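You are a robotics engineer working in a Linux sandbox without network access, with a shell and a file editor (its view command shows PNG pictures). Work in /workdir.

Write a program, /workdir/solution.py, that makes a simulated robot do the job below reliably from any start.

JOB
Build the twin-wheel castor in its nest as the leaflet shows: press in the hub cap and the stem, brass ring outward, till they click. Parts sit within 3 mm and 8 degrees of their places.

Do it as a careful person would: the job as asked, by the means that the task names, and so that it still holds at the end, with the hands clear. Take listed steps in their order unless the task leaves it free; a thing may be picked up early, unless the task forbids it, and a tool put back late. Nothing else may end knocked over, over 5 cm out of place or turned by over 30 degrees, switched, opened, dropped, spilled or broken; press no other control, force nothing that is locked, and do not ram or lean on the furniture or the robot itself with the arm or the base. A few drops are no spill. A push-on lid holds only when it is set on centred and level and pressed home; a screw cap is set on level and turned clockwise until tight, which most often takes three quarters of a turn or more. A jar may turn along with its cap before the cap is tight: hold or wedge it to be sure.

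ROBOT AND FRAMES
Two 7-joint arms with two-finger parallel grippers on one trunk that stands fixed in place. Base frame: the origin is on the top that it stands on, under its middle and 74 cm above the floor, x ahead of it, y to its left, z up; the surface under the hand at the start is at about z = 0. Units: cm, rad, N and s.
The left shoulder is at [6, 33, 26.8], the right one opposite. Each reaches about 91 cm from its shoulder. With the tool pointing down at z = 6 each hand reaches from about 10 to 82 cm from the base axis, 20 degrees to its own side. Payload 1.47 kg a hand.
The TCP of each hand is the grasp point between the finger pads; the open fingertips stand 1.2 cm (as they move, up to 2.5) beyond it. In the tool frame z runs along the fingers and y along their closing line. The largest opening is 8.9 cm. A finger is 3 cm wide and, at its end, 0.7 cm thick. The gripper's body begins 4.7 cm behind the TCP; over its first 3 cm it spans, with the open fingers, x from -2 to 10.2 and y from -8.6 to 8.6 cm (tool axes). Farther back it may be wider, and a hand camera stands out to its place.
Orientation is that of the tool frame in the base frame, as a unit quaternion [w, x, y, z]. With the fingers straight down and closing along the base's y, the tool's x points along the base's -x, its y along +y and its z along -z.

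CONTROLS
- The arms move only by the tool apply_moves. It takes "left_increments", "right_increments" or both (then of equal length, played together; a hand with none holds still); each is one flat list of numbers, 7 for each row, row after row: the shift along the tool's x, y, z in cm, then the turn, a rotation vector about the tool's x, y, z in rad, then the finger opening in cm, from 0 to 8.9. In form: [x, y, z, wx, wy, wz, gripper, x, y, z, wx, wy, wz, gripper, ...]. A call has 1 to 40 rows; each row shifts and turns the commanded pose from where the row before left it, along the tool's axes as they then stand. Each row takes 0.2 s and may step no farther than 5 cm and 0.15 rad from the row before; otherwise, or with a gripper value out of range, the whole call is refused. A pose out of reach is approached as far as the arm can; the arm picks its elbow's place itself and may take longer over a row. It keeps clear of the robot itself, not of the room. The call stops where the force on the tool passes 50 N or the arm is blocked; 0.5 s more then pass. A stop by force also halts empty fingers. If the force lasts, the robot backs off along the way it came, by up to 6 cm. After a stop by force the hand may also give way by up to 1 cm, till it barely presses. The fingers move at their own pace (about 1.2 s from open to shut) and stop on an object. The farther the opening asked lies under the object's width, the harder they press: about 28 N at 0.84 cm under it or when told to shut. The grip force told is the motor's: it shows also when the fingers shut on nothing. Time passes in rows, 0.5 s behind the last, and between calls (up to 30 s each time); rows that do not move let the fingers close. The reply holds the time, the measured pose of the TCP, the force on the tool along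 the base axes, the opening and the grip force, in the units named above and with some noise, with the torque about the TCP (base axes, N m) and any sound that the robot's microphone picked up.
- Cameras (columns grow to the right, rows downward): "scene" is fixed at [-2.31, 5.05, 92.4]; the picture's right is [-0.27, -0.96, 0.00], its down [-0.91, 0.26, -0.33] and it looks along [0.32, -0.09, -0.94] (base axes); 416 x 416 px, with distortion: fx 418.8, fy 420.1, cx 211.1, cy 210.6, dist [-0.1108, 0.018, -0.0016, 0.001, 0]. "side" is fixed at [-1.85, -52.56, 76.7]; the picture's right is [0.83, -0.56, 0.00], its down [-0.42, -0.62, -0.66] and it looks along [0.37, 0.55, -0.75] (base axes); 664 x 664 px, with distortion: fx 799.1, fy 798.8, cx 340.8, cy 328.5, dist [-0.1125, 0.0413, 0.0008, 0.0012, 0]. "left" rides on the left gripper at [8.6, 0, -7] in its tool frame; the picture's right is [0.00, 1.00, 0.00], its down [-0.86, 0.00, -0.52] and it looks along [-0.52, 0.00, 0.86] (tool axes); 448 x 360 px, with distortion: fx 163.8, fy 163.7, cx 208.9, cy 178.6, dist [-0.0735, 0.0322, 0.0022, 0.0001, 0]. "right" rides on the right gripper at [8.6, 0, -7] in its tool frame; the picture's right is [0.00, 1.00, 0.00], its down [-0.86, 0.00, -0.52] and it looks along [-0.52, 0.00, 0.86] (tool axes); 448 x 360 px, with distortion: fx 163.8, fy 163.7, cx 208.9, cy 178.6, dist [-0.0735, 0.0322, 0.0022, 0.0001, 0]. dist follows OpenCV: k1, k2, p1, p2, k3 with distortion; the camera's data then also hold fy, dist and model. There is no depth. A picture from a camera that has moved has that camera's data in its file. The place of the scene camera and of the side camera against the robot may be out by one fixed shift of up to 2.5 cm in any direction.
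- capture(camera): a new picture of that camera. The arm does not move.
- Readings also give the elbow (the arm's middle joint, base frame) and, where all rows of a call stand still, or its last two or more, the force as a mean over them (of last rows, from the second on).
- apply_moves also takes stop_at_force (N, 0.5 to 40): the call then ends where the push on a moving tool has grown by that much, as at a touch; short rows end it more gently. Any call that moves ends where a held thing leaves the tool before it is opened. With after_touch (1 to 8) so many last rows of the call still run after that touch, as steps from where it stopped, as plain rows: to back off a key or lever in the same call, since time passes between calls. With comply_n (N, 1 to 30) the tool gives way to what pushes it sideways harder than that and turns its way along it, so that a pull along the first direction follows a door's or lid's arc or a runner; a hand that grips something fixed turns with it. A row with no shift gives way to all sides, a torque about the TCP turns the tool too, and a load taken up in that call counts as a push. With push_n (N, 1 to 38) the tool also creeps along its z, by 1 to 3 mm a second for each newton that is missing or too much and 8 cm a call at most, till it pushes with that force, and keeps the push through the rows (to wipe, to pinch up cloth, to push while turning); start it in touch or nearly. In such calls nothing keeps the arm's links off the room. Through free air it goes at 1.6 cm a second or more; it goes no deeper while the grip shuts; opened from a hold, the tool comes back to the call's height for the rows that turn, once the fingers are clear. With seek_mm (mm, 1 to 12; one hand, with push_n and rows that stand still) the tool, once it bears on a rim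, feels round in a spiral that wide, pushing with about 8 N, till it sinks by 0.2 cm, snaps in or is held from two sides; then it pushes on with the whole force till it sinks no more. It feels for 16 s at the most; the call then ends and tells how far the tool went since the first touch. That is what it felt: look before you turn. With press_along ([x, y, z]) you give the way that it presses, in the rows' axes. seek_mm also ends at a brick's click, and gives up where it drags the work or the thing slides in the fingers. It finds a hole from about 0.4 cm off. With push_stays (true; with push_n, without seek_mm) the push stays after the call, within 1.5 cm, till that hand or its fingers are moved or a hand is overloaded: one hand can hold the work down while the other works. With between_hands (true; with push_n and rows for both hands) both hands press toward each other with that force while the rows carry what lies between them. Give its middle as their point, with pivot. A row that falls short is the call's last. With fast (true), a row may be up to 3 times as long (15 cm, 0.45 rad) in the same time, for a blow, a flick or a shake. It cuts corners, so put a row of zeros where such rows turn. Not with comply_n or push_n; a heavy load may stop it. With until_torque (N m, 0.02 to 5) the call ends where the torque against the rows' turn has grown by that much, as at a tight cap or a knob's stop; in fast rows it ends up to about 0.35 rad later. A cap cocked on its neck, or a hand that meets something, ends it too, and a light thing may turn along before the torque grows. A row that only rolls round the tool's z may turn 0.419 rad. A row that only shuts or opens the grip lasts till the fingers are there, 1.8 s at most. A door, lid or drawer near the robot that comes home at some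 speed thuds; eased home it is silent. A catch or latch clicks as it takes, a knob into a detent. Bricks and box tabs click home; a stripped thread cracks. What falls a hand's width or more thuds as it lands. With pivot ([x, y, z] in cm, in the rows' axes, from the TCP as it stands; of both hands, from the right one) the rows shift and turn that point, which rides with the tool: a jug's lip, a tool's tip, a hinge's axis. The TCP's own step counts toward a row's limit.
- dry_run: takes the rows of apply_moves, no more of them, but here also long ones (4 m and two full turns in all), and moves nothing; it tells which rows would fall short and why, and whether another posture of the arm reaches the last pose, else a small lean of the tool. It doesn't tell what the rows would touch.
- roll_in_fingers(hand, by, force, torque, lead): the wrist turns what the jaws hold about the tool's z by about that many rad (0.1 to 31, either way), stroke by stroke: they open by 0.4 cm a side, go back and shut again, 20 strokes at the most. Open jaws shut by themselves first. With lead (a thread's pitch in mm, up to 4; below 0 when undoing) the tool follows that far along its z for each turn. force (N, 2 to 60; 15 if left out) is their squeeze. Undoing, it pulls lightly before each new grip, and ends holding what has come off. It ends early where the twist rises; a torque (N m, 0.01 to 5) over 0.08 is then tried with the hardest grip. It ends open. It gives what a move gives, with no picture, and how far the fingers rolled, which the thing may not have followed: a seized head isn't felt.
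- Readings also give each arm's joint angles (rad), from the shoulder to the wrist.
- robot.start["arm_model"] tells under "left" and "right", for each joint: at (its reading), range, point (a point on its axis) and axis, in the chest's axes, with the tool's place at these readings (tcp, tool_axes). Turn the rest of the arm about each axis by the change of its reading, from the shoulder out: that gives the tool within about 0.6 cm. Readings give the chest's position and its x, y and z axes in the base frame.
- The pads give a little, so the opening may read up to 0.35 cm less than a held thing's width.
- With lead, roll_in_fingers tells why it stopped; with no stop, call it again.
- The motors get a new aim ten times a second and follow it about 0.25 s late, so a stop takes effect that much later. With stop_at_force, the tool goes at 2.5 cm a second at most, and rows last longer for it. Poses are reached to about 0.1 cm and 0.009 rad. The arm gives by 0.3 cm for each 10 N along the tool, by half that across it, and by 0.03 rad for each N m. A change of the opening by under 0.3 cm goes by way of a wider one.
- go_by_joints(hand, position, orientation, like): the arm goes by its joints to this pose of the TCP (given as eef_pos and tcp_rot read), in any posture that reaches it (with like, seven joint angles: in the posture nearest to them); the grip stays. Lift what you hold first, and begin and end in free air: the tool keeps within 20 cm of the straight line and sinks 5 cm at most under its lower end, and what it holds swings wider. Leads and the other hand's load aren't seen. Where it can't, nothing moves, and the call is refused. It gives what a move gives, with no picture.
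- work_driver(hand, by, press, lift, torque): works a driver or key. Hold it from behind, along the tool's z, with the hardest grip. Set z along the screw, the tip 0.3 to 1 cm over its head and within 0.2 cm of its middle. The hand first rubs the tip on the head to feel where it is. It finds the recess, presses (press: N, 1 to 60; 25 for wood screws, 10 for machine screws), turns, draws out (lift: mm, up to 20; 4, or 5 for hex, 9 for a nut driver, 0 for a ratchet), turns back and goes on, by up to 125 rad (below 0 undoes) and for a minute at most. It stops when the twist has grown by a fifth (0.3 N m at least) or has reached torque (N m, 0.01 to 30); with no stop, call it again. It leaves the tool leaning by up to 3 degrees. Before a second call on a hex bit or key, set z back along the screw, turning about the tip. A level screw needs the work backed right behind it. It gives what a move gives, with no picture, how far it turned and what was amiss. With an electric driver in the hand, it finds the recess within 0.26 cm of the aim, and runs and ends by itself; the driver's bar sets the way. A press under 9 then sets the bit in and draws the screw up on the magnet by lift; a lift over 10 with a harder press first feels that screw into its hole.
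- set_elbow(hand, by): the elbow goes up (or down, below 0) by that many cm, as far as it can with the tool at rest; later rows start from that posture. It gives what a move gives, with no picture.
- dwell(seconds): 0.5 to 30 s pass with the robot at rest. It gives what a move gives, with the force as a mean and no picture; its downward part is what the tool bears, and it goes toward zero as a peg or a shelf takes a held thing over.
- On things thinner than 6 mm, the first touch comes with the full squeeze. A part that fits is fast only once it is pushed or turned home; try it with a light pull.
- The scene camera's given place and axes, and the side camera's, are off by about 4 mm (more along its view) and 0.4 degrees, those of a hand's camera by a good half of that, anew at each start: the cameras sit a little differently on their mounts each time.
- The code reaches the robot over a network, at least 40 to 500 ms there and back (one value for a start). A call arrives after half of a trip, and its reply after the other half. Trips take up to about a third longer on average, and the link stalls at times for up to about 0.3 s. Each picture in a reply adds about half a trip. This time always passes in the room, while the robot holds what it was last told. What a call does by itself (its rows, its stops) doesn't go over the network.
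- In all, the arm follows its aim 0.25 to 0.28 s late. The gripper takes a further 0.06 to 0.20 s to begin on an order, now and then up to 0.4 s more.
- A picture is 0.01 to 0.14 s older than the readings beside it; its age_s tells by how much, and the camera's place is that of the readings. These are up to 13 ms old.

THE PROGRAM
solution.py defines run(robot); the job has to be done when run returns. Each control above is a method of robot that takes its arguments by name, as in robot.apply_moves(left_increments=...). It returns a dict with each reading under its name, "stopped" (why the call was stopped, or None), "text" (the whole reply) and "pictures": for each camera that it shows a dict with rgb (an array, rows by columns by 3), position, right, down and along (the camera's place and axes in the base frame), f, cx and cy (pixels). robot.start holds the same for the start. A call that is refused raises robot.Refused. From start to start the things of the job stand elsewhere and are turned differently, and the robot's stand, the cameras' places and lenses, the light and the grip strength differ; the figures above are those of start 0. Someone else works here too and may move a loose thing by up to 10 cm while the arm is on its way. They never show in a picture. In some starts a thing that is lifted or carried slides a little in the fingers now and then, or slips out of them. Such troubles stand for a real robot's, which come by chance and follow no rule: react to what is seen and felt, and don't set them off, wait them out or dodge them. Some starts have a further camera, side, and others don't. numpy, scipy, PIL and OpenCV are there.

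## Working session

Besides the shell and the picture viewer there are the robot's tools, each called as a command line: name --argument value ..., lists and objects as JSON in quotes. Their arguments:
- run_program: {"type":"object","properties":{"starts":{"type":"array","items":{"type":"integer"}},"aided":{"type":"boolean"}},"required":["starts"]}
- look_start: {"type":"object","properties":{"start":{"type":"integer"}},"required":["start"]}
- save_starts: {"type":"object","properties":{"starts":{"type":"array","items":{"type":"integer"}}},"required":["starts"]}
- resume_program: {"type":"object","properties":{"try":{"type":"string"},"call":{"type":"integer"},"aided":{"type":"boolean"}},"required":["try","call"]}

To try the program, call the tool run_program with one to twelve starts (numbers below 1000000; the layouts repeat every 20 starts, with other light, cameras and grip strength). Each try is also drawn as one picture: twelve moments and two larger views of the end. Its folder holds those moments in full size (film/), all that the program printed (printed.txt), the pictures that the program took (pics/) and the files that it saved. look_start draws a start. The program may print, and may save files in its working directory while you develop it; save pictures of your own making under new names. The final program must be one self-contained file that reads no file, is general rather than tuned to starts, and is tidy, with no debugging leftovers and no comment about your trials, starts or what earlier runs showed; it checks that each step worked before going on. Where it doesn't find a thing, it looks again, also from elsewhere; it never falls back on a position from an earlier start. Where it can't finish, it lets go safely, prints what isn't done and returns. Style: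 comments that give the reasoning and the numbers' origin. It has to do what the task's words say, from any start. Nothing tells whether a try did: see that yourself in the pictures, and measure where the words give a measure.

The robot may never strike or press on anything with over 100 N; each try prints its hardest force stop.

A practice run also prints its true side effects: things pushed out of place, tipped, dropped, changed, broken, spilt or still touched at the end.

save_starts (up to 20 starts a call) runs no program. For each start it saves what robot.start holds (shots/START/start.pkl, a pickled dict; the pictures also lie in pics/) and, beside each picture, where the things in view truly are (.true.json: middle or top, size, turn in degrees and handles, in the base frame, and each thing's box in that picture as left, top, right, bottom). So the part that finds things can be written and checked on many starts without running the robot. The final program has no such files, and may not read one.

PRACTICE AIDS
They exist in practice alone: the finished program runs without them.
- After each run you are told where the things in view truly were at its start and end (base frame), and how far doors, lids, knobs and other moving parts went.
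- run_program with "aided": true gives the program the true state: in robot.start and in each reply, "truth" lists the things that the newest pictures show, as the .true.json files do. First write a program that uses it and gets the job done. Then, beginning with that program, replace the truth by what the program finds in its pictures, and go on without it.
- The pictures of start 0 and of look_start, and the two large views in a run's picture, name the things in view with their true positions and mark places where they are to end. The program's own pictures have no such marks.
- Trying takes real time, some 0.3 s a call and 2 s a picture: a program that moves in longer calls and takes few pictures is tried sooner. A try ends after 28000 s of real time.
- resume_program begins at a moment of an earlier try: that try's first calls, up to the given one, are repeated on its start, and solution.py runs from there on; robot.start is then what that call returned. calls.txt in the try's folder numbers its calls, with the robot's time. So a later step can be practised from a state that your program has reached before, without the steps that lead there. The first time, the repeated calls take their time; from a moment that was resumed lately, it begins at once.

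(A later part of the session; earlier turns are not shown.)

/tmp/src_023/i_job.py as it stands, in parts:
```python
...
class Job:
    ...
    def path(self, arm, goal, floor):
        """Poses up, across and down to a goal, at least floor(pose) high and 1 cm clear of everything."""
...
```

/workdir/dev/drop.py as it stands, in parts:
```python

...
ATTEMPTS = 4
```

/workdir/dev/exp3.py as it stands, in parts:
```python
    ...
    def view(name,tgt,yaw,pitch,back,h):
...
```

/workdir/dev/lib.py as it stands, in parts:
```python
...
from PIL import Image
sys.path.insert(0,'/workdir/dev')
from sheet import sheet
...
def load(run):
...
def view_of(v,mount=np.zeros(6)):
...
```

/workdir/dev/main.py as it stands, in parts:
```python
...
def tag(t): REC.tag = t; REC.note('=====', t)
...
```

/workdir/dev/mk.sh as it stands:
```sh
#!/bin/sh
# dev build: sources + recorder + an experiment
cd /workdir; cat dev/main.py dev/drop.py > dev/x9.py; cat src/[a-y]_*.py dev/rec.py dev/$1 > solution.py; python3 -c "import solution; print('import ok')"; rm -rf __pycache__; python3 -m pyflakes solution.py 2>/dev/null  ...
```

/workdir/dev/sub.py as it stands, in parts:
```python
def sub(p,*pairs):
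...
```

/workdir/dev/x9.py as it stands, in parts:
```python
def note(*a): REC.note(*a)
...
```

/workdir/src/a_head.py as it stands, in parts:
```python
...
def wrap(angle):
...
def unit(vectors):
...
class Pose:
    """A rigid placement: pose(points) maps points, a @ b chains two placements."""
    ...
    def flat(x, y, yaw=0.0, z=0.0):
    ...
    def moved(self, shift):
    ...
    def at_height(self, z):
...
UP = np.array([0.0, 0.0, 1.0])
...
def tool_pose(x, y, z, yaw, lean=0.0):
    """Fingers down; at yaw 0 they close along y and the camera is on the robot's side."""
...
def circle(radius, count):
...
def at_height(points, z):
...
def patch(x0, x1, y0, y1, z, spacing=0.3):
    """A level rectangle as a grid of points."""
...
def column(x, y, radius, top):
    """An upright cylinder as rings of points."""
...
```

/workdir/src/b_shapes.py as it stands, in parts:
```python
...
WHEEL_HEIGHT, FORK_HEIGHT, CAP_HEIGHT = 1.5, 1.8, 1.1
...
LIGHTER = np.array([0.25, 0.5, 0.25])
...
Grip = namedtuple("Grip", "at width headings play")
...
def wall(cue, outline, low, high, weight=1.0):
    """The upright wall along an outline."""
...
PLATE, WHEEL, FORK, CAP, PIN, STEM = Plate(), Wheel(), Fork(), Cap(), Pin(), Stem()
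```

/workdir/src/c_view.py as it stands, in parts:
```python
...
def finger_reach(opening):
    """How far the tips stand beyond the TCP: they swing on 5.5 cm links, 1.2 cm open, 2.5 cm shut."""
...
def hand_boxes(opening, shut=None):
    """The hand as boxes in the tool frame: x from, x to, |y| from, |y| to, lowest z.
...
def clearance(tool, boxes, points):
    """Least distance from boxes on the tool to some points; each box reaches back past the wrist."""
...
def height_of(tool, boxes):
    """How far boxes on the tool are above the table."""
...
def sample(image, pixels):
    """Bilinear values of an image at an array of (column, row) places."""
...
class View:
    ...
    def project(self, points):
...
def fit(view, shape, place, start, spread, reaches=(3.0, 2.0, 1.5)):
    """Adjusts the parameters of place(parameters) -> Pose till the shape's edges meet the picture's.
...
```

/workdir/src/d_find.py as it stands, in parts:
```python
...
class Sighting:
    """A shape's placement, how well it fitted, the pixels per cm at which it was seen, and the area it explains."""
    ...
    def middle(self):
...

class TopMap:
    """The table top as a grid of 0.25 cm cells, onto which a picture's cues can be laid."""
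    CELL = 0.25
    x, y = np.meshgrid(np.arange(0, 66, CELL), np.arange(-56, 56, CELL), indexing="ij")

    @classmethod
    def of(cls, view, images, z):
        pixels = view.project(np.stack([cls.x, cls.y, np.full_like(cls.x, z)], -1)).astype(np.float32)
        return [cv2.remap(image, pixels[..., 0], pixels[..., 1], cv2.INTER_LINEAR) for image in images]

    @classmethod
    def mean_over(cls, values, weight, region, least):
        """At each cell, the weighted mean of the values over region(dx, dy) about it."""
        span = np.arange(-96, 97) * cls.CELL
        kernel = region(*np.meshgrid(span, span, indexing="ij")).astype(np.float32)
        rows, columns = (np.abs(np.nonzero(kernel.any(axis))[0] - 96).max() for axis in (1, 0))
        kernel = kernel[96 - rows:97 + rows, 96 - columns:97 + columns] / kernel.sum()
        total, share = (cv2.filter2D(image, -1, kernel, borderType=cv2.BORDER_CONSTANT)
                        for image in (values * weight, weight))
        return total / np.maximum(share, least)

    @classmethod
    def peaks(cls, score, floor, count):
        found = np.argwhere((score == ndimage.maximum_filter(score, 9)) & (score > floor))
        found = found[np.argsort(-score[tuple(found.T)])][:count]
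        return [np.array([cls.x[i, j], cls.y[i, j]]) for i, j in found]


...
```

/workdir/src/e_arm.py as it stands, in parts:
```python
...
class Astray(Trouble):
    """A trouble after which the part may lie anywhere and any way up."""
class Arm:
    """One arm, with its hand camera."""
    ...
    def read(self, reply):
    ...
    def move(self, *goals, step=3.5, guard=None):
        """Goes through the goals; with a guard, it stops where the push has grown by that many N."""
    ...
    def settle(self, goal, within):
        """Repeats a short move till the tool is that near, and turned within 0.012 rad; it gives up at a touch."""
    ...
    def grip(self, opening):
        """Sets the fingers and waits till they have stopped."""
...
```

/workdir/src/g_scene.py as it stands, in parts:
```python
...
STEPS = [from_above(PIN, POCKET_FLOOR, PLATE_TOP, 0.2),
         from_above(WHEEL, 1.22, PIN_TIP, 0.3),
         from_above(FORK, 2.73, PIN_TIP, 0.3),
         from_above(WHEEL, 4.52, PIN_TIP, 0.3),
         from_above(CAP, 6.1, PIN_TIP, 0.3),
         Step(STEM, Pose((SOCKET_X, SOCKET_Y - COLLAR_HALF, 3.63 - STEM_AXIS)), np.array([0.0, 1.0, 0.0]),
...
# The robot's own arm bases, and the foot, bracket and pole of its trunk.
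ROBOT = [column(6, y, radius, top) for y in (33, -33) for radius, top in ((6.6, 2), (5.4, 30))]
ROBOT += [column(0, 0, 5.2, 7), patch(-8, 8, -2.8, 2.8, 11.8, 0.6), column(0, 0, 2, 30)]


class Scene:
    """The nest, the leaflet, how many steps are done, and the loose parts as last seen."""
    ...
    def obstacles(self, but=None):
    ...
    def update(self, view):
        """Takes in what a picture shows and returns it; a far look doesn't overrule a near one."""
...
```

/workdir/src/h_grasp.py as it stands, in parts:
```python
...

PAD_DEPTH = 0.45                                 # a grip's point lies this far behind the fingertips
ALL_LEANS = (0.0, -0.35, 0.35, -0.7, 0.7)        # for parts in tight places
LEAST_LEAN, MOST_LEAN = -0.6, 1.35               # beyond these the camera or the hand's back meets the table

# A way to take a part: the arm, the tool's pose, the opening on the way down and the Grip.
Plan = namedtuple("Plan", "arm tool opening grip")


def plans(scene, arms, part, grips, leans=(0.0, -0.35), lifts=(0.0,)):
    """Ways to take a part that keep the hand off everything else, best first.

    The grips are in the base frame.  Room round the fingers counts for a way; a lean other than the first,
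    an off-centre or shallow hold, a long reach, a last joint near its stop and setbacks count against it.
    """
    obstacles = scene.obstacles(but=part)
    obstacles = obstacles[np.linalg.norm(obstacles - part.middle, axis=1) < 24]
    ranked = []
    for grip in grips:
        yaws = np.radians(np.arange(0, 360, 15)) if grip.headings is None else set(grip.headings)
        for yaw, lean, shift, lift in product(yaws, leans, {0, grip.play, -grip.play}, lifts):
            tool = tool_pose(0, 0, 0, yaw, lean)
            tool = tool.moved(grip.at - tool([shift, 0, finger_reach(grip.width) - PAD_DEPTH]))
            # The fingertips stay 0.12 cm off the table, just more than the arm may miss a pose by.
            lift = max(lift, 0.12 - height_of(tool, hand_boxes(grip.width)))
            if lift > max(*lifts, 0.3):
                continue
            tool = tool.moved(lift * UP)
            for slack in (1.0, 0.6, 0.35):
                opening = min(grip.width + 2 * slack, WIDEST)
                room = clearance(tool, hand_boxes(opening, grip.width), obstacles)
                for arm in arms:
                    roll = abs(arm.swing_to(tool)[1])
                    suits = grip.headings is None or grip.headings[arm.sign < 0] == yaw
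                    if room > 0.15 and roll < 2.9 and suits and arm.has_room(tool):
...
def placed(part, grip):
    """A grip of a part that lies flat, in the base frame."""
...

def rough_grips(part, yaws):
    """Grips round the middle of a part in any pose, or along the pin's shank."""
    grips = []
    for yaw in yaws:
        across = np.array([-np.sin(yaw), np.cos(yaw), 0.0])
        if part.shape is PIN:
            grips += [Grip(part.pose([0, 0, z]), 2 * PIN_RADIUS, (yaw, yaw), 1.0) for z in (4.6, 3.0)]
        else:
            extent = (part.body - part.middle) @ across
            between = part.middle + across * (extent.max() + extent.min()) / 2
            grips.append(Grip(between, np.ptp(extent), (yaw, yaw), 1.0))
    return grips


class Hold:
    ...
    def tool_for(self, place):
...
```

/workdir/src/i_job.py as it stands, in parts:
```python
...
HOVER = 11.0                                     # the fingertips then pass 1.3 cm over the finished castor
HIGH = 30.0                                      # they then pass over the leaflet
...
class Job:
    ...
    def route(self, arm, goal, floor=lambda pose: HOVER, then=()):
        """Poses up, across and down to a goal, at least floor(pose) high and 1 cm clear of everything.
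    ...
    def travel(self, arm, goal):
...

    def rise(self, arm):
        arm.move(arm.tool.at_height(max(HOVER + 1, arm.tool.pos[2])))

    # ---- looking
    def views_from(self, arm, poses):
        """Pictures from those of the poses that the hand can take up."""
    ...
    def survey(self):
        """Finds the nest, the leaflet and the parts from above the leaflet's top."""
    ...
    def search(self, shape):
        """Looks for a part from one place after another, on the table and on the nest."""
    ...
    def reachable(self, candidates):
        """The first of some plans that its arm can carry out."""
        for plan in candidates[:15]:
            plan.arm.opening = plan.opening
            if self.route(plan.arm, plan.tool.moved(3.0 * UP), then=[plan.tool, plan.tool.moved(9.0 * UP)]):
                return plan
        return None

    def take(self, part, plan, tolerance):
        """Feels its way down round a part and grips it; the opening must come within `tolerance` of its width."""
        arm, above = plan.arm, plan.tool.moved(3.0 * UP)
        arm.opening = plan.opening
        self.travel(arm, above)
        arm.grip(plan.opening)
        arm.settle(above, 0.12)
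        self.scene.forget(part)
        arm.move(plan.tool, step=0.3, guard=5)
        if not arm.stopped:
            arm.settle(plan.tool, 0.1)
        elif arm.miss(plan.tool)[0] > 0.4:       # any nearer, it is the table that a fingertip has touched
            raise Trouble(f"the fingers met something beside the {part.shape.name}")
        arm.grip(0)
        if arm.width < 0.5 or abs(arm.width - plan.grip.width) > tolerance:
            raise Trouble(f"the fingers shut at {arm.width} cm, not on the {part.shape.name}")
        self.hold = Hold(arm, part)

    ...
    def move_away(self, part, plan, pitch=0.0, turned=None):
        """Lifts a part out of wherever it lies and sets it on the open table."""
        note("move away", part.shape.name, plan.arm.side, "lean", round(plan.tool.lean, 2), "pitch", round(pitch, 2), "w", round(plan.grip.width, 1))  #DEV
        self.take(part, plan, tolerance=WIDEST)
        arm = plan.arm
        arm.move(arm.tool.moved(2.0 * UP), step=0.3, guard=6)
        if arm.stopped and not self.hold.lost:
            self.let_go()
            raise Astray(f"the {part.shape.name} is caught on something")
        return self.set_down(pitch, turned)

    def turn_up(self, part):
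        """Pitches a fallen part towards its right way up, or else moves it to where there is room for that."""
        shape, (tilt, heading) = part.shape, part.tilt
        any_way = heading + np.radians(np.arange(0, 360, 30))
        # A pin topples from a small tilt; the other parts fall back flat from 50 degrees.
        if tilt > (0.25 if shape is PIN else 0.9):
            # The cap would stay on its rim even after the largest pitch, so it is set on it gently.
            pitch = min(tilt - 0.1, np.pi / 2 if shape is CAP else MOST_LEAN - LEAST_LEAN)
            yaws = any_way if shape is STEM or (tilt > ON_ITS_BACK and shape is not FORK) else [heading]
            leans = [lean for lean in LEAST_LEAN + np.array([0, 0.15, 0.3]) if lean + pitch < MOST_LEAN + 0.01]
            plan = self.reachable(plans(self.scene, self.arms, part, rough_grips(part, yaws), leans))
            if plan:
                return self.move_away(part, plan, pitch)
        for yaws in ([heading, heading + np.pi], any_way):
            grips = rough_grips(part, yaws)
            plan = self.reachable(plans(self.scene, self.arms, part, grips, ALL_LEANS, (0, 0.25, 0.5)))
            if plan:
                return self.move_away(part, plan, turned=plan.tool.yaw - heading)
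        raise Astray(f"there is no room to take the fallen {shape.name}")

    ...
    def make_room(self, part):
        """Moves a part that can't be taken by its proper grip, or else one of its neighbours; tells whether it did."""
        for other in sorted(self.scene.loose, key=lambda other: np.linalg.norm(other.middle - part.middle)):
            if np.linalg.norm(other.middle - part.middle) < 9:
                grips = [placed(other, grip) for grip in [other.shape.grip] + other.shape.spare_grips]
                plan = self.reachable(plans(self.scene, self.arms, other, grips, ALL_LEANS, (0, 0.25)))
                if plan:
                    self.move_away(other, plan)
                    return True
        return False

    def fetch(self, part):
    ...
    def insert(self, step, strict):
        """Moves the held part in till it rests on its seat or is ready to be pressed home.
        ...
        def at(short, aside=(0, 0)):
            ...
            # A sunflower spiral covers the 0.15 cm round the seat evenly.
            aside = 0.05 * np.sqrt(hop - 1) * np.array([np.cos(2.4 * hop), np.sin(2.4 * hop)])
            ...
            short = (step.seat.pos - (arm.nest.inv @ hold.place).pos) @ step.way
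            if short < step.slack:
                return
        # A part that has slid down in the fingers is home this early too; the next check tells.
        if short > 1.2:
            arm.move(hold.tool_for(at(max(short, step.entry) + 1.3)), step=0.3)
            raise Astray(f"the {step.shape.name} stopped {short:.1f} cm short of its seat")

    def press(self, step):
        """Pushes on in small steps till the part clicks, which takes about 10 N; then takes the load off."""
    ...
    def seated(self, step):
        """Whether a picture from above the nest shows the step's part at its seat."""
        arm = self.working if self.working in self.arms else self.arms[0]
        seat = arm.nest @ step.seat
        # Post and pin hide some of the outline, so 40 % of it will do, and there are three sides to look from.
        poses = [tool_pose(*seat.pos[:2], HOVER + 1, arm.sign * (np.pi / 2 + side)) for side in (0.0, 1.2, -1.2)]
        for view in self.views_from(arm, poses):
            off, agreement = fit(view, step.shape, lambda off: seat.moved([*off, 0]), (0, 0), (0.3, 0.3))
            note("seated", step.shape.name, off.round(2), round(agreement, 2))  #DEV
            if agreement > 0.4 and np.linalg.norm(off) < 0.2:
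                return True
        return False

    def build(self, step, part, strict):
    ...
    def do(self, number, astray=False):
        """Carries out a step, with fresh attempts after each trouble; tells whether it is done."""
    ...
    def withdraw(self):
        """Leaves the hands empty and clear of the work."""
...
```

```bash
cd /workdir/dev; cat > /tmp/ed2.py <<'E'
import sys; sys.path.insert(0,'/workdir/dev')
from sub import sub
sub('src/d_find.py',
'''class TopMap:
''','''def in_seat(view, shape, seat):
    """Whether a part is in its seat, by its edges and by a mark that the parts under it lack."""
    off, agreement = fit(view, shape, lambda off: seat.moved([*off, 0]), (0, 0), (0.3, 0.3))
    pose, marked = seat.moved([*off, 0]), True
    if shape is FORK:                            # its dark neck, which covers the light cradle
        marked = sample(view.cues["dim"], view.project(pose(patch(1.3, 2.4, -4.1, -2.6, FORK_HEIGHT)))).mean() > 0.8
    elif shape is WHEEL:                         # its grey tyre, most of the way round its black hub
        hub, tyre = (sample(view.image, view.project(pose(at_height(circle(radius, 32)[0], WHEEL_HEIGHT)))) @ LIGHTER
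                     for radius in (1.8, 2.27))
        marked = np.mean((tyre > 1.25 * hub) & (hub < 0.6)) > 0.55
    note("seated", shape.name, off.round(2), round(agreement, 2), marked)  #DEV
    # Post and pin hide some of the outline.  The pocket's play and the camera's error come to 0.1 cm each.
    return marked and agreement > 0.4 and np.linalg.norm(off) < 0.22


class TopMap:
''')
sub('src/g_scene.py',
'''((6.6, 2), (5.4, 30))''','''((6.3, 1), (5.0, 30))''',
'''column(0, 0, 2, 30)]
''','''column(0, 0, 2, 30)]
''')
sub('src/h_grasp.py',
'''ALL_LEANS = (0.0, -0.35, 0.35, -0.7, 0.7)        # for parts in tight places
LEAST_LEAN, MOST_LEAN = -0.6, 1.35               # beyond these the camera or the hand's back meets the table

# A way to take a part: the arm, the tool's pose, the opening on the way down and the Grip.
Plan = namedtuple("Plan", "arm tool opening grip")
''','''LEAST_LEAN, MOST_LEAN = -0.6, 1.35               # beyond these the camera or the hand's back meets the table
# For parts in tight places; at -0.6 and at 1.1 all the hand stays behind the fingertips, off a wall.
ALL_LEANS = (0.0, -0.35, 0.35, LEAST_LEAN, 0.7, 1.1)


class Plan(namedtuple("Plan", "arm tool opening grip")):
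    """A way to take a part: the arm, the tool's pose, the opening on the way in and the Grip."""

    @property
    def outside(self):
        """Where the way in, along the fingers, begins: about 3 cm higher."""
        return self.tool @ Pose((0, 0, -3 - 4 * abs(self.tool.lean)))
''',
'''def rough_grips(part, yaws):
''','''def moving_grips(part):
    """All the grips of a part that lies flat, for either arm from either side."""
    grips = [placed(part, grip) for grip in [part.shape.grip] + part.shape.spare_grips]
    return grips + [grip._replace(headings=grip.headings[::-1]) for grip in grips if grip.headings]


def rough_grips(part, yaws):
''',
'''        yaws = np.radians(np.arange(0, 360, 15)) if grip.headings is None else set(grip.headings)
''','''        yaws = EVERY_WAY if grip.headings is None else set(grip.headings)
''',
'''PAD_DEPTH = 0.45 ''','''EVERY_WAY = np.radians(np.arange(0, 360, 15))
PAD_DEPTH = 0.45 ''')
sub('src/i_job.py',
'''            if self.route(plan.arm, plan.tool.moved(3.0 * UP), then=[plan.tool, plan.tool.moved(9.0 * UP)]):
''','''            if self.route(plan.arm, plan.outside, then=[plan.tool, plan.outside, plan.outside.moved(6.0 * UP)]):
''',
'''        arm, above = plan.arm, plan.tool.moved(3.0 * UP)
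        arm.opening = plan.opening
        self.travel(arm, above)
        arm.grip(plan.opening)
        arm.settle(above, 0.12)
''','''        arm = plan.arm
        arm.opening = plan.opening
        self.travel(arm, plan.outside)
        arm.grip(plan.opening)
        arm.settle(plan.outside, 0.12)
''',
'''            raise Astray(f"the {part.shape.name} is caught on something")
''','''            raise Astray(f"the {part.shape.name} is caught on something")
        self.back_off(arm)
''',
'''    def rise(self, arm):
        arm.move(arm.tool.at_height(max(HOVER + 1, arm.tool.pos[2])))
''','''    def back_off(self, arm):
        """Takes a hand that is close by the robot's own body, which overhangs, straight away from it."""
        body = np.vstack(ROBOT)
        if clearance(arm.tool, self.hold.boxes if self.hold else hand_boxes(arm.width), body) < 1.5:
            nearest = body[np.linalg.norm(body - arm.tool.pos, axis=1).argmin()]
            arm.move(arm.tool.moved(4.0 * unit((arm.tool.pos - nearest) * [1, 1, 0]) + UP), step=0.4, guard=6)

    def rise(self, arm):
        self.back_off(arm)
        arm.move(arm.tool.at_height(max(HOVER + 1, arm.tool.pos[2])))
''',
'''        any_way = heading + np.radians(np.arange(0, 360, 30))
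''','''        any_way = heading + EVERY_WAY[::2]
''',
'''            if np.linalg.norm(other.middle - part.middle) < 9:
                grips = [placed(other, grip) for grip in [other.shape.grip] + other.shape.spare_grips]
                plan = self.reachable(plans(self.scene, self.arms, other, grips, ALL_LEANS, (0, 0.25)))
                if plan:
                    self.move_away(other, plan)
                    return True
        return False
''','''            if np.linalg.norm(other.middle - part.middle) > 9:
                break
            for grips in (moving_grips(other), rough_grips(other, EVERY_WAY)):
                plan = self.reachable(plans(self.scene, self.arms, other, grips, ALL_LEANS, (0, 0.25)))
                if plan:
                    self.move_away(other, plan)
                    return True
        return False
''',
'''            if short < step.slack:
                return
        # A part that has slid down in the fingers is home this early too; the next check tells.
        if short > 1.2:
            arm.move(hold.tool_for(at(max(short, step.entry) + 1.3)), step=0.3)
            raise Astray(f"the {step.shape.name} stopped {short:.1f} cm short of its seat")
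''','''            if short < step.slack:
                break
        # A part that has slid down in the fingers is home up to 1.2 cm early; the next check tells.
        # One that sinks past its seat has nothing under it.
        if not (-0.2 < short < 1.2 or arm.clicked):
            arm.move(hold.tool_for(at(max(short, step.entry) + 1.3)), step=0.3)
            raise Astray(f"the {step.shape.name} came to rest {abs(short):.1f} cm off its seat")
''',
'''        """Whether a picture from above the nest shows the step's part at its seat."""
''','''        """Whether a picture from one of three sides of the nest shows the step's part in its seat."""
''',
'''        # Post and pin hide some of the outline, so 40 % of it will do, and there are three sides to look from.
''','',
'''        for view in self.views_from(arm, poses):
            off, agreement = fit(view, step.shape, lambda off: seat.moved([*off, 0]), (0, 0), (0.3, 0.3))
            note("seated", step.shape.name, off.round(2), round(agreement, 2))  #DEV
            if agreement > 0.4 and np.linalg.norm(off) < 0.2:
                return True
        return False
''','''        return any(in_seat(view, step.shape, seat) for view in self.views_from(arm, poses))
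''')
E
python3 /tmp/ed2.py; cat > t_plan.py <<'E'
from lib import *
class A:
    def __init__(s,side): s.side=side; s.sign=1 if side=='left' else -1; s.shoulder=np.array([6.,33.*s.sign]); s.setbacks=0
    has_room=Arm.has_room
    def swing_to(s,tool): return 0, wrap(tool.yaw-np.arctan2(*(tool.pos[:2]-s.shoulder)[::-1])-np.pi)
d=load('037_start47'); v=d['views'][32]; w=view_of(v,d['mounts']['left'])
sc=Scene(Pose.flat(28,7,0),Pose.flat(40.5,-6,0.3)); part=[p for p in sc.update(w) if p.shape is FORK][0]
print(part.middle,part.pose.yaw,part.quality)
for g in (moving_grips(part),rough_grips(part,EVERY_WAY)):
    t=time.time(); P=plans(sc,[A('left'),A('right')],part,g,ALL_LEANS,(0,.25)); print(len(P),round(time.time()-t,1),'s')
    for p in P[:8]: print('  ',p.arm.side,round(np.degrees(p.tool.yaw)),round(p.tool.lean,2),p.tool.pos.round(1),round(p.grip.width,1),round(p.opening,1))
E
python3 t_plan.py
```

```text
[12.88674667 29.68517996  0.9       ] 0.5259776986215946 0.6684791892766953
0 0.2 s
8 0.9 s
   left 150 -0.6 [13.1 29.7  3. ] 4.7 6.7
   left 135 -0.6 [13.  29.5  3.2] 4.8 6.8
   right 165 -0.35 [13.5 29.5  2.9] 4.8 6.8
   right 165 -0.6 [13.1 29.6  3. ] 4.8 6.8
   left -45 1.1 [13.7 28.8  2.6] 4.8 6.8
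   right -30 1.1 [14.  29.2  2.6] 4.7 6.7
   right -15 1.1 [14.  29.4  2.6] 4.8 6.8
   right 135 -0.6 [13.  29.5  3.2] 4.8 6.8
```

```bash
cd /workdir/dev; cat >> t_plan.py <<'E'
print([(p.shape.name,p.middle.round(1),round(p.quality,2)) for p in sc.loose])
ob=sc.obstacles(but=part)
for g in moving_grips(part)[2::3]:
  for yaw in set(g.headings):
    for lean in ALL_LEANS:
        tool=tool_pose(0,0,0,yaw,lean); tool=tool.moved(g.at-tool([0,0,finger_reach(g.width)-PAD_DEPTH]))
        print(round(np.degrees(yaw)),lean,'h',round(height_of(tool,hand_boxes(g.width)),2),'room',[round(clearance(tool,b[None],ob),1) for b in hand_boxes(g.width+.7,g.width)], A('left').has_room(tool), round(A('right').swing_to(tool)[1],1))
  break
E
python3 t_plan.py | tail -13 | sed 's/np.float64//g'
```

```text
[('hub cap', array([11.6, 11.8,  0.6]), (0.64)), ('fork', array([12.9, 29.7,  0.9]), (0.67)), ('stem', array([27.6, -2.5,  0.7]), (0.57))]
120 0.0 h 0.25 room [(2.7), (2.4), (3.4), (3.8), (2.2), (1.0), (0.6), (8.4), (-0.4), (1.3)] False -2.5
120 -0.35 h -0.24 room [(2.6), (2.7), (4.8), (5.8), (4.6), (4.5), (3.8), (9.0), (5.6), (7.7)] True -2.4
120 0.35 h -0.24 room [(-0.5), (-0.6), (-1.3), (-0.9), (-2.6), (-2.7), (-0.8), (-0.2), (-1.7), (-2.0)] False -2.5
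120 -0.6 h -0.52 room [(2.7), (3.0), (5.7), (7.0), (6.3), (7.0), (6.5), (2.0), (8.4), (9.0)] True -2.4
120 0.7 h -0.61 room [(-0.5), (-0.6), (-1.0), (-0.6), (-2.3), (-2.5), (-0.8), (-0.8), (-1.7), (-2.8)] False -2.5
120 1.1 h -0.84 room [(-0.4), (-0.6), (-1.2), (-1.0), (-2.4), (-2.5), (-0.8), (-0.8), (-0.4), (0.2)] False -2.5
-60 0.0 h 0.25 room [(2.7), (2.4), (3.4), (3.8), (2.2), (1.0), (5.5), (-0.7), (-0.4), (1.3)] False 0.7
-60 -0.35 h -0.24 room [(-0.5), (-0.6), (-1.3), (-0.9), (-2.6), (-2.7), (-0.7), (-0.8), (-1.7), (-2.0)] False 0.7
-60 0.35 h -0.24 room [(2.6), (2.7), (4.8), (5.8), (4.6), (4.5), (8.8), (-0.2), (5.6), (7.7)] True 0.7
-60 -0.6 h -0.52 room [(-0.5), (-0.6), (-1.3), (-1.0), (-2.5), (-2.5), (-0.8), (-0.8), (-1.7), (-2.9)] False 0.7
-60 0.7 h -0.61 room [(2.7), (3.1), (6.0), (7.5), (7.0), (6.6), (6.2), (2.8), (6.5), (8.9)] True 0.7
-60 1.1 h -0.84 room [(3.2), (3.4), (3.4), (3.9), (2.2), (1.0), (-0.5), (7.9), (-1.1), (1.4)] True 0.7
```

```bash
cd /workdir/dev; cat > /tmp/ed3.py <<'E'
import sys; sys.path.insert(0,'/workdir/dev')
from sub import sub
sub('src/h_grasp.py',
'''            # The fingertips stay 0.12 cm off the table, just more than the arm may miss a pose by.
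''','''            # The fingertips stay 0.12 cm off the table, just more than the arm may miss a pose by;
            # for that, the lower corner of a leaning finger may force the hand up a little further.
''',
'''            if lift > max(*lifts, 0.3):
''','''            if lift > max(lifts) + 0.3:
''')
sub('src/i_job.py','''ALL_LEANS, (0, 0.25)))''','''ALL_LEANS, SHALLOWER))''','''ALL_LEANS, (0, 0.25, 0.5)))''','''ALL_LEANS, SHALLOWER))''')
sub('src/h_grasp.py','''ALL_LEANS = (0.0, -0.35, 0.35, LEAST_LEAN, 0.7, 1.1)
''','''ALL_LEANS = (0.0, -0.35, 0.35, LEAST_LEAN, 0.7, 1.1)
SHALLOWER = (0.0, 0.25, 0.45)                    # how much higher the fingers may take a part just to move it
''')
E
python3 /tmp/ed3.py; sed -i 's/(0,.25))/SHALLOWER)/' t_plan.py; python3 t_plan.py | head -8; cd ..; grep -l 'start19' -r /dev/null; ls -d runs/*start19; grep -H -c TROUBLE runs/*start19/log.txt; cat dev/main.py > dev/x11.py; cat >> dev/x11.py <<'E'

def _run(robot):
    job = Job(robot); job.survey(); scene = job.scene
    rnd = np.random.default_rng(1); scene.loose = []; scene.done = 2
    foot = scene.leaflet[scene.leaflet[:, 2] < 0.31]
    cases = [('L', np.array([6, 33.]), b) for b in (-120, -75, -30, 15, 60)] + [('R', np.array([6, -33.]), b) for b in (90, 30)] + [('T', np.zeros(2), b) for b in (-70, -30, 0, 50)]
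    for where, centre, b in cases + [('F', None, k) for k in (0.2, 0.5, 0.8)]:
        out = []
        for shape in (FORK, WHEEL, CAP, STEM, PIN):
            pose = Pose.flat(0, 0, rnd.uniform(-3, 3))
            if centre is None:
                at = foot[int(b * len(foot)), :2] + [0.4 - shape.radius - 0.3, 0]
            else:
                at = centre + (7.9 if shape in (FORK, WHEEL) else 7.6) * np.array([np.cos(np.radians(b)), np.sin(np.radians(b))])
            pose = pose.moved(np.r_[at - pose(shape.middle)[:2], 0]); part = Sighting(shape, pose, 1, 10)
            got = '-'; n = 0
            for kind, grips in (('m', moving_grips(part)), ('r', rough_grips(part, EVERY_WAY))):
                P = plans(scene, job.arms, part, grips, ALL_LEANS, SHALLOWER); n += len(P)
                plan = job.reachable(P)
                if plan: got = f"{kind}{plan.arm.side[0]}{plan.tool.lean:.1f}#{[p is plan for p in P].index(True)}"; break
            out.append(f"{shape.name[-4:]}:{got}/{n}")
        print(where, b, *out)
    job.withdraw()
E
dev/mk.sh x11.py
```

```text
[12.88674667 29.68517996  0.9       ] 0.5259776986215946 0.6684791892766953
6 1.0 s
   left 120 -0.35 [16.  26.6  3. ] 2.1 4.2
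   left 120 -0.6 [16.2 26.2  3. ] 2.1 4.2
   right 120 -0.35 [16.  26.6  3. ] 2.1 4.2
   left -60 0.7 [16.3 26.1  3. ] 2.1 4.2
   right 120 -0.6 [16.2 26.2  3. ] 2.1 4.2
   right -60 0.7 [16.3 26.1  3. ] 2.1 4.2
runs/007_start19
runs/027_start19
runs/030_start19
runs/027_start19/log.txt:10
runs/030_start19/log.txt:0
import ok
```

run_program --starts '[47]' --aided true

```text
start 47: the program ran to its end; ended at 948 s after 1871 calls; force stops 0; side effects: none; picture: runs/038_start47/film.png
truly, at the start (base frame, cm): axle pin middle [18.6, 10.9, 3.0], turned 27.0 degrees; tyred wheel middle [23.6, 17.8, 0.8], turned 47.0 degrees; tyred wheel middle [22.2, -14.4, 0.8], turned 36.0 degrees; castor fork middle [19.2, 31.0, 0.9], turned 111.0 degrees; hub cap middle [11.6, 11.9, 0.6], turned -65.0 degrees; castor stem middle [27.6, -2.2, 0.7], turned 1.0 degrees; leaflet middle [50.0, -3.0, 13.3], turned -72.0 degrees
truly, at the end (base frame, cm): axle pin middle [18.6, 10.9, 3.0], turned 27.0 degrees; tyred wheel middle [23.6, 17.8, 0.8], turned 47.0 degrees; tyred wheel middle [22.2, -14.4, 0.8], turned 36.0 degrees; castor fork middle [19.2, 31.0, 0.9], turned 111.0 degrees; hub cap middle [11.6, 11.9, 0.6], turned -65.0 degrees; castor stem middle [27.6, -2.2, 0.7], turned 1.0 degrees
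L -120 fork:ml-0.3#0/5 heel:-/28  cap:-/12 stem:ml-0.3#0/4  pin:-/61
L -75 fork:ml-0.3#0/6 heel:mr1.1#8/14  cap:ml1.1#2/7 stem:ml-0.3#0/2  pin:-/71
L -30 fork:ml-0.3#0/6 heel:-/39  cap:mr-0.3#6/10 stem:ml-0.6#0/3  pin:-/71
L 15 fork:rl1.1#3/14 heel:-/35  cap:-/18 stem:mr-0.3#1/3  pin:-/69
L 60 fork:ml-0.6#0/11 heel:ml1.1#6/15  cap:ml1.1#3/9 stem:ml-0.3#0/4  pin:-/71
R 90 fork:mr1.1#3/9 heel:-/28  cap:-/19 stem:-/15  pin:-/64
R 30 fork:rr1.1#3/14 heel:mr1.1#3/16  cap:mr1.1#3/12 stem:mr-0.6#0/3  pin:-/76
T -70 fork:rl0.7#5/9 heel:mr0.3#4/11  cap:mr0.3#4/12 stem:mr0.0#0/5  pin:ml0.0#0/40
T -30 fork:ml-0.3#0/8 heel:ml-0.6#0/15  cap:ml-0.6#0/12 stem:mr-0.3#0/4  pin:ml-0.3#0/35
T 0 fork:ml-0.3#0/8 heel:mr-0.6#0/10  cap:mr-0.6#0/12 stem:ml-0.3#0/4  pin:mr-0.6#0/30
T 50 fork:mr-0.3#0/8 heel:mr-0.3#0/10  cap:mr-0.3#0/11 stem:ml0.3#0/6  pin:mr-0.3#0/31
F 0.2 fork:mr0.0#0/26 heel:mr0.0#0/33  cap:mr0.0#0/22 stem:ml0.0#0/5  pin:mr0.0#0/66
F 0.5 fork:mr0.0#0/14 heel:mr0.0#0/33  cap:mr0.0#0/24 stem:mr0.0#0/8  pin:mr0.0#0/67
F 0.8 fork:-/0 heel:-/0  cap:-/0 stem:rl-0.6#0/2  pin:ml0.0#0/58
```

```bash
cd /workdir; grep dry_r runs/038_start47/log.txt | sed -E 's/^[^|]*\|//; s/[0-9.]+/N/g' | cut -c1-260 | sort | uniq -c | sort -rn | head -14; grep dry_r runs/038_start47/log.txt | sed -n '22,40p' | cut -c1-330
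```

```text
    267  left hand would fall short: row N (row N: the arm would meet the robot's body; short by N cm and N rad; another posture of the arm reaches the last pose)
    267  every row is in reach
    207  left hand would fall short: row N, N (row N: the arm would meet the robot's body; short by N cm and N rad; another posture of the arm reaches the last pose)
    192  right hand would fall short: row N (row N: the arm would meet the robot's body; short by N cm and N rad; another posture of the arm reaches the last pose)
     78  right hand would fall short: row N, N (row N: the arm would meet the robot's body; short by N cm and N rad; another posture of the arm reaches the last pose)
     46  left hand would fall short: row N, N, N (row N: the arm would meet the robot's body; short by N cm and N rad; another posture of the arm reaches the last pose)
     28  right hand would fall short: row N, N, N, N, N (row N: the arm is stretched; short by N cm and N rad; no clear posture reaches the last pose from here; it does with the tool turned by [N, N, -N] rad about the base axes)
     28  right hand would fall short: row N, N, N (row N: the arm would meet the robot's body; short by N cm and N rad; another posture of the arm reaches the last pose)
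     27  left hand would fall short: row N, N, N, N, N (row N: the arm would meet the other arm; short by N cm and N rad; no clear posture reaches the last pose from here; it does with the tool turned by [-N, N, N] rad about the base axes)
     24  right hand would fall short: row N, N, N, N, N, N (row N: the arm is stretched; short by N cm and N rad; no clear posture reaches the last pose from here)
     22  right hand would fall short: row N, N, N, N, N, N, N (row N: the arm is stretched; short by N cm and N rad; no clear posture reaches the last pose from here)
     18  right hand would fall short: row N, N, N, N, N, N (row N: the arm would meet the other arm; short by N cm and N rad; no clear posture reaches the last pose from here)
     16  left hand would fall short: row N, N, N, N, N, N (row N: the arm would meet the other arm; short by N cm and N rad; no clear posture reaches the last pose from here; it does with the tool turned by [-N, N, N] rad about the base axes)
     14  left hand would fall short: row N, N, N, N, N (row N: the arm would meet the other arm; short by N cm and N rad; no clear posture reaches the last pose from here; it does with the tool turned by [-N, -N, N] rad about the base axes)
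67 dry_r l  29r d[4.78, -20.39, -20.01] g7.0 | every row is in reach
69 dry_r r  17r d[48.98, 51.17, 13.75] g7.0 | right hand would fall short: row 10, 11, 12, 13, 14, 15, 16, 17 (row 10: the arm would meet the robot's body; short by 3.0 cm and 0.105 rad; no clear posture reaches the last pose from here; it does with the tool turned by [0.454, -0.262, 0.0] rad about the base axes)
70 dry_r r  23r d[70.16, 26.37, 13.85] g7.0 | right hand would fall short: row 18, 19, 20, 21, 22, 23 (row 18: the arm would meet the other arm; short by 2.3 cm and 0.122 rad; no clear posture reaches the last pose from here; it does with the tool turned by [0.454, -0.262, 0.0] rad about the base axes)
71 dry_r r  23r d[-7.95, 78.72, 19.4] g7.0 | right hand would fall short: row 18, 19, 20, 21, 22, 23 (row 18: the arm would meet the other arm; short by 0.4 cm and 0.0 rad; no clear posture reaches the last pose from here; it does with the tool turned by [0.454, -0.262, 0.0] rad about the base axes)
72 dry_r r  17r d[52.97, 50.43, 9.46] g7.0 | right hand would fall short: row 10, 11, 12, 13, 14, 15, 16, 17 (row 10: the arm would meet the robot's body; short by 3.0 cm and 0.105 rad; no clear posture reaches the last pose from here; it does with the tool turned by [0.227, -0.14, 0.0] rad about the base axes)
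73 dry_r r  23r d[69.48, 25.49, 11.07] g7.0 | right hand would fall short: row 21, 22, 23 (row 21: the arm would meet the robot's body; short by 3.2 cm and 0.0 rad; no clear posture reaches the last pose from here; it does with the tool turned by [0.227, -0.14, 0.0] rad about the base axes)
74 dry_r r  23r d[-1.02, 78.72, 18.91] g7.0 | right hand would fall short: row 18, 19, 20, 21, 22, 23 (row 18: the arm would meet the other arm; short by 1.6 cm and 0.017 rad; no clear posture reaches the last pose from here; it does with the tool turned by [0.227, -0.14, 0.0] rad about the base axes)
75 dry_r r  17r d[42.01, 52.73, 15.27] g7.0 | right hand would fall short: row 11, 12, 13, 14, 15, 16, 17 (row 11: the arm would meet the robot's body; short by 4.3 cm and 0.157 rad; no clear posture reaches the last pose from here)
76 dry_r r  24r d[65.61, 28.88, 14.89] g7.0 | right hand would fall short: row 19, 20, 21, 22, 23, 24 (row 19: the arm would meet the other arm; short by 2.0 cm and 0.122 rad; no clear posture reaches the last pose from here)
77 dry_r r  24r d[-23.7, 71.35, 21.06] g7.0 | right hand would fall short: row 19, 20, 21, 22, 23, 24 (row 19: the arm would meet the other arm; short by 0.5 cm and 0.0 rad; no clear posture reaches the last pose from here)
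78 dry_r r  3r d[0.02, -0.01, 0.01] g7.0 | every row is in reach
80 dry_r l  21r d[-9.46, -50.16, 18.65] g7.0 | left hand would fall short: row 12, 13, 14, 15, 16, 17, 18, 19, 20, 21 (row 12: the arm would meet the robot's body; short by 0.3 cm and 0.0 rad; another posture of the arm reaches the last pose)
81 dry_r l  27r d[-41.26, -54.23, 5.0] g7.0 | left hand would fall short: row 16, 17, 18, 21, 22, 23, 24, 25, 26, 27 (row 16: joint 1, 7 at its end (1 is at the shoulder); short by 1.7 cm and 0.157 rad; another posture of the arm reaches the last pose)
82 dry_r l  29r d[43.0, -23.27, 24.45] g7.0 | left hand would fall short: row 23, 24, 25, 26, 27, 28, 29 (row 23: the arm would meet the robot's body; short by 2.3 cm and 0.14 rad; another posture of the arm reaches the last pose)
83 dry_r l  20r d[-12.06, -47.28, 14.6] g7.0 | left hand would fall short: row 14, 15, 16, 17, 18, 19, 20 (row 14: the arm would meet the robot's body; short by 3.3 cm and 0.209 rad; another posture of the arm reaches the last pose)
84 dry_r l  26r d[-30.37, -54.23, 11.88] g7.0 | left hand would fall short: row 15, 16, 17, 18, 24, 25 (row 15: joint 2, 7 at its end (1 is at the shoulder); short by 1.4 cm and 0.122 rad; another posture of the arm reaches the last pose)
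85 dry_r l  28r d[54.59, -22.41, 24.73] g7.0 | left hand would fall short: row 23, 24, 25, 26, 27, 28 (row 23: the arm would meet the robot's body; short by 1.2 cm and 0.07 rad; another posture of the arm reaches the last pose)
86 dry_r l  21r d[-3.88, -31.14, 14.46] g7.0 | left hand would fall short: row 10, 11, 12, 13, 14, 15, 16, 17, 18, 19, 20, 21 (row 10: joint 2, 7 at its end (1 is at the shoulder); short by 0.7 cm and 0.262 rad; another posture of the arm reaches the last pose)
87 dry_r l  27r d[-38.11, -47.33, 9.49] g7.0 | left hand would fall short: row 15, 16, 17, 18, 19, 20, 21, 22, 23, 25, 26 (row 15: joint 2, 7 at its end (1 is at the shoulder); short by 1.8 cm and 0.192 rad; another posture of the arm reaches the last pose)
```

```bash
cd /workdir; python3 - <<'E'
import re,collections,numpy as np
C=collections.defaultdict(list)
for l in open('runs/038_start47/log.txt'):
    m=re.search(r"dry_r (\w)  (\d+)r .* g(\S+) .*fall short: row ([\d, ]+) \(row \d+: (.*?); short by (\S+) cm and (\S+) rad; (\w+)",l)
    if m:
        n=int(m[2]); rows=tuple(int(x)-n for x in m[4].split(','))
        if len(rows)<=3: C[rows,m[5][-16:],m[8]].append((float(m[6]),float(m[3])))
for k,v in sorted(C.items(),key=lambda kv:-len(kv[1]))[:8]:
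    a=np.array(v); print(k,len(v),np.percentile(a[:,0],[0,10,25,50,75,100]),collections.Counter(a[:,1].round().tolist()))
E
```

```text
((-2,), "the robot's body", 'another') 459 [0.3 1.  1.4 2.1 2.6 4.3] Counter({3.0: 203, 7.0: 158, 4.0: 65, 8.0: 16, 9.0: 9, 6.0: 8})
((-2, -1), "the robot's body", 'another') 283 [2.9 3.3 3.4 4.1 4.8 5.8] Counter({3.0: 141, 7.0: 70, 4.0: 31, 2.0: 18, 6.0: 9, 8.0: 8, 9.0: 6})
((-3, -2, -1), "the robot's body", 'another') 73 [0.3 0.5 0.6 1.  1.4 3.2] Counter({3.0: 51, 2.0: 15, 7.0: 4, 8.0: 2, 4.0: 1})
((-2, -1, 0), "the robot's body", 'no') 15 [3.   3.08 3.25 3.9  4.4  5.2 ] Counter({7.0: 8, 4.0: 4, 3.0: 3})
((-2, 0), "the robot's body", 'no') 7 [1.2  1.38 1.5  1.6  1.95 2.2 ] Counter({3.0: 5, 4.0: 1, 7.0: 1})
((-8, -2), 'at the shoulder)', 'another') 5 [0.6  0.68 0.8  0.8  0.8  0.8 ] Counter({7.0: 2, 3.0: 2, 6.0: 1})
((-3, -2, -1), "the robot's body", 'no') 4 [1.6  1.6  1.6  1.65 1.8  2.1 ] Counter({2.0: 3, 3.0: 1})
((-4, -2, 0), 'et the other arm', 'no') 3 [3.1 3.1 3.1 3.1 3.3 3.5] Counter({7.0: 2, 4.0: 1})
```

```bash
cd /workdir/dev; cat > /tmp/ed4.py <<'E'
import sys; sys.path.insert(0,'/workdir/dev')
from sub import sub
sub('src/i_job.py','''        for plan in candidates[:15]:
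''','''        for plan in candidates:
''')
sub('src/h_grasp.py','''LEAST_LEAN, 0.7, 1.1)''','''LEAST_LEAN, 0.7, 0.95, 1.1)''')
E
python3 /tmp/ed4.py; cd ..; python3 - <<'E'
s=open('/workdir/dev/x11.py').read()
a=s.index('    cases = '); b=s.index('        out = []')
s=s[:a]+"""    cases = [('L%.1f' % r, np.array([6, 33.]), b, r) for r in (7.9, 9.0, 10.5) for b in (-90, -30, 20)]
    for where, centre, b, r in cases:
"""+s[b:]
s=s.replace("(7.9 if shape in (FORK, WHEEL) else 7.6)","r").replace("(FORK, WHEEL, CAP, STEM, PIN)","(WHEEL, CAP, PIN)").replace("(('m', moving_grips(part)), ('r', rough_grips(part, EVERY_WAY)))","(('m', moving_grips(part)),)")
open('/workdir/dev/x11.py','w').write(s)
E
dev/mk.sh x11.py
```

```text
import ok
```

run_program --starts '[47]' --aided true

```text
start 47: the program ran to its end; ended at 643 s after 1561 calls; force stops 0; side effects: none; picture: runs/039_start47/film.png
truly, at the start (base frame, cm): axle pin middle [18.6, 10.9, 3.0], turned 27.0 degrees; tyred wheel middle [23.6, 17.8, 0.8], turned 47.0 degrees; tyred wheel middle [22.2, -14.4, 0.8], turned 36.0 degrees; castor fork middle [19.2, 31.0, 0.9], turned 111.0 degrees; hub cap middle [11.6, 11.9, 0.6], turned -65.0 degrees; castor stem middle [27.6, -2.2, 0.7], turned 1.0 degrees; leaflet middle [50.0, -3.0, 13.3], turned -72.0 degrees
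truly, at the end (base frame, cm): axle pin middle [18.6, 10.9, 3.0], turned 27.0 degrees; tyred wheel middle [23.6, 17.8, 0.8], turned 47.0 degrees; tyred wheel middle [22.2, -14.4, 0.8], turned 36.0 degrees; castor fork middle [19.2, 31.0, 0.9], turned 111.0 degrees; hub cap middle [11.6, 11.9, 0.6], turned -65.0 degrees; castor stem middle [27.6, -2.2, 0.7], turned 1.0 degrees
L7.9 -90 heel:mr0.9#6/16  cap:mr0.9#10/17  pin:-/51
L7.9 -30 heel:-/23  cap:mr-0.3#17/22  pin:-/49
L7.9 20 heel:-/21  cap:-/23  pin:-/48
L9.0 -90 heel:ml-0.6#0/26  cap:ml-0.6#0/43  pin:ml-0.6#0/54
L9.0 -30 heel:mr-0.3#5/30  cap:mr-0.3#8/50  pin:mr0.9#40/52
L9.0 20 heel:ml0.9#6/28  cap:-/43  pin:-/52
L10.5 -90 heel:ml-0.3#0/49  cap:ml-0.3#0/59  pin:ml-0.3#0/67
L10.5 -30 heel:ml-0.3#0/58  cap:ml-0.3#0/58  pin:ml-0.3#0/63
L10.5 20 heel:ml-0.3#0/55  cap:ml-0.3#0/59  pin:ml-0.3#0/61
```

```bash
cd /workdir; grep -n -E 'TROUBLE|=====' runs/027_start19/log.txt | head -8; awk '/TROUBLE/{exit} {l=$0} END{print l}' runs/027_start19/log.txt | cut -c1-120; grep -A6 -m1 TROUBLE runs/027_start19/log.txt | cut -c1-100; cat dev/main.py > dev/x12.py; cat >> dev/x12.py <<'E'

def _run(robot):
    job = Job(robot)
    for arm in job.arms:
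        if arm.tool.pos[2] < 25: arm.opening = arm.width; arm.move(arm.tool.at_height(HIGH))
    job.survey()
    k = 0
    while k < 4 and job.seated(STEPS[k]): k += 1; job.scene.done = k
    if k == 0 and job.seated(STEPS[1]): k = 2
    print('from step', k)
    for number in range(k, 6):
        tag(STEPS[number].shape.name)
        if not job.do(number): break
    job.withdraw()
E
dev/mk.sh x12.py
```

```text
62:# ===== axle pin
98:# ===== wheel
134:# ===== fork
140:# TROUBLE the fork isn't where it was seen
150:# TROUBLE the fork isn't where it was seen
227:# ===== wheel
239:# TROUBLE the fingers shut at 0.0 cm, not on the wheel
364:# TROUBLE the wheel isn't to be found
127 captu l  | view 21
# TROUBLE the fork isn't where it was seen
128 apply l  3r d[0.0, 0.0, 0.0] g7.3 t189.3 p[27.83, 22.64, 11.1] yaw144.1 z[-0.003, 0.003] F[-0.14
129 apply l  1r d[0.0, -0.01, -0.97] g7.3 t190.3 p[27.91, 22.65, 12.09] yaw144.1 z[-0.004, 0.001] F[
130 dwell l  t191.4 p[27.89, 22.64, 12.06] yaw144.1 z[-0.003, 0.003] F[-0.18, -0.16, -0.13] T[-0.02,
131 captu l  | view 22
132 dry_r l  6r d[0.09, 0.16, 0.49] g6.8 | every row is in reach
133 dry_r l  3r d[0.09, 0.16, 1.03] g6.8 | every row is in reach
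import ok
```

resume_program --try "037_start47" --call 190 --aided true

```text
start 47: the program ran to its end; ended at 1742 s after 801 calls; force stops 0; side effects: none; picture: runs/040_start47/film.png
truly, at the start (base frame, cm): axle pin middle [18.6, 10.9, 3.0], turned 27.0 degrees; tyred wheel middle [23.6, 17.8, 0.8], turned 47.0 degrees; tyred wheel middle [22.2, -14.4, 0.8], turned 36.0 degrees; castor fork middle [19.2, 31.0, 0.9], turned 111.0 degrees; hub cap middle [11.6, 11.9, 0.6], turned -65.0 degrees; castor stem middle [27.6, -2.2, 0.7], turned 1.0 degrees; leaflet middle [50.0, -3.0, 13.3], turned -72.0 degrees
truly, at the end (base frame, cm): axle pin middle [28.0, 7.1, 3.7], turned -18.0 degrees; tyred wheel middle [28.0, 7.0, 2.0], turned 2.0 degrees; tyred wheel middle [28.0, 7.0, 5.3], turned 79.0 degrees; castor fork middle [28.5, 5.9, 3.6], turned 92.0 degrees; hub cap middle [28.0, 7.1, 6.7], turned -96.0 degrees; castor stem middle [29.9, 2.4, 3.6], turned 1.0 degrees
from step 2
Step 3: the left hand can't get where it has to go.
Step 3: the fork is caught on something.
Step 3: the fork is caught on something.
Step 3: the fork is caught on something.
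Step 3: the fork is caught on something.
Step 3: the fork is caught on something.
Step 3: the fork slipped out of the fingers.
Step 3: the fork slipped out of the fingers.
```

```bash
cd /workdir; sed -n '239,243p' runs/027_start19/log.txt | cut -c1-90
```

```text
# TROUBLE the fingers shut at 0.0 cm, not on the wheel
218 apply l  3r d[0.0, 0.0, 0.0] g2.0 t335.3 p[11.14, 0.07, 2.87] yaw-180.0 z[-0.339, -0.0
219 apply l  3r d[-3.12, 0.11, -8.7] g2.0 t336.4 p[11.04, 0.13, 11.94] yaw-180.0 z[-0.339,
220 dwell l  t337.5 p[11.06, 0.1, 11.93] yaw-180.0 z[-0.341, -0.0] F[0.05, 0.17, 0.01] T[-
221 captu l  | view 38
```

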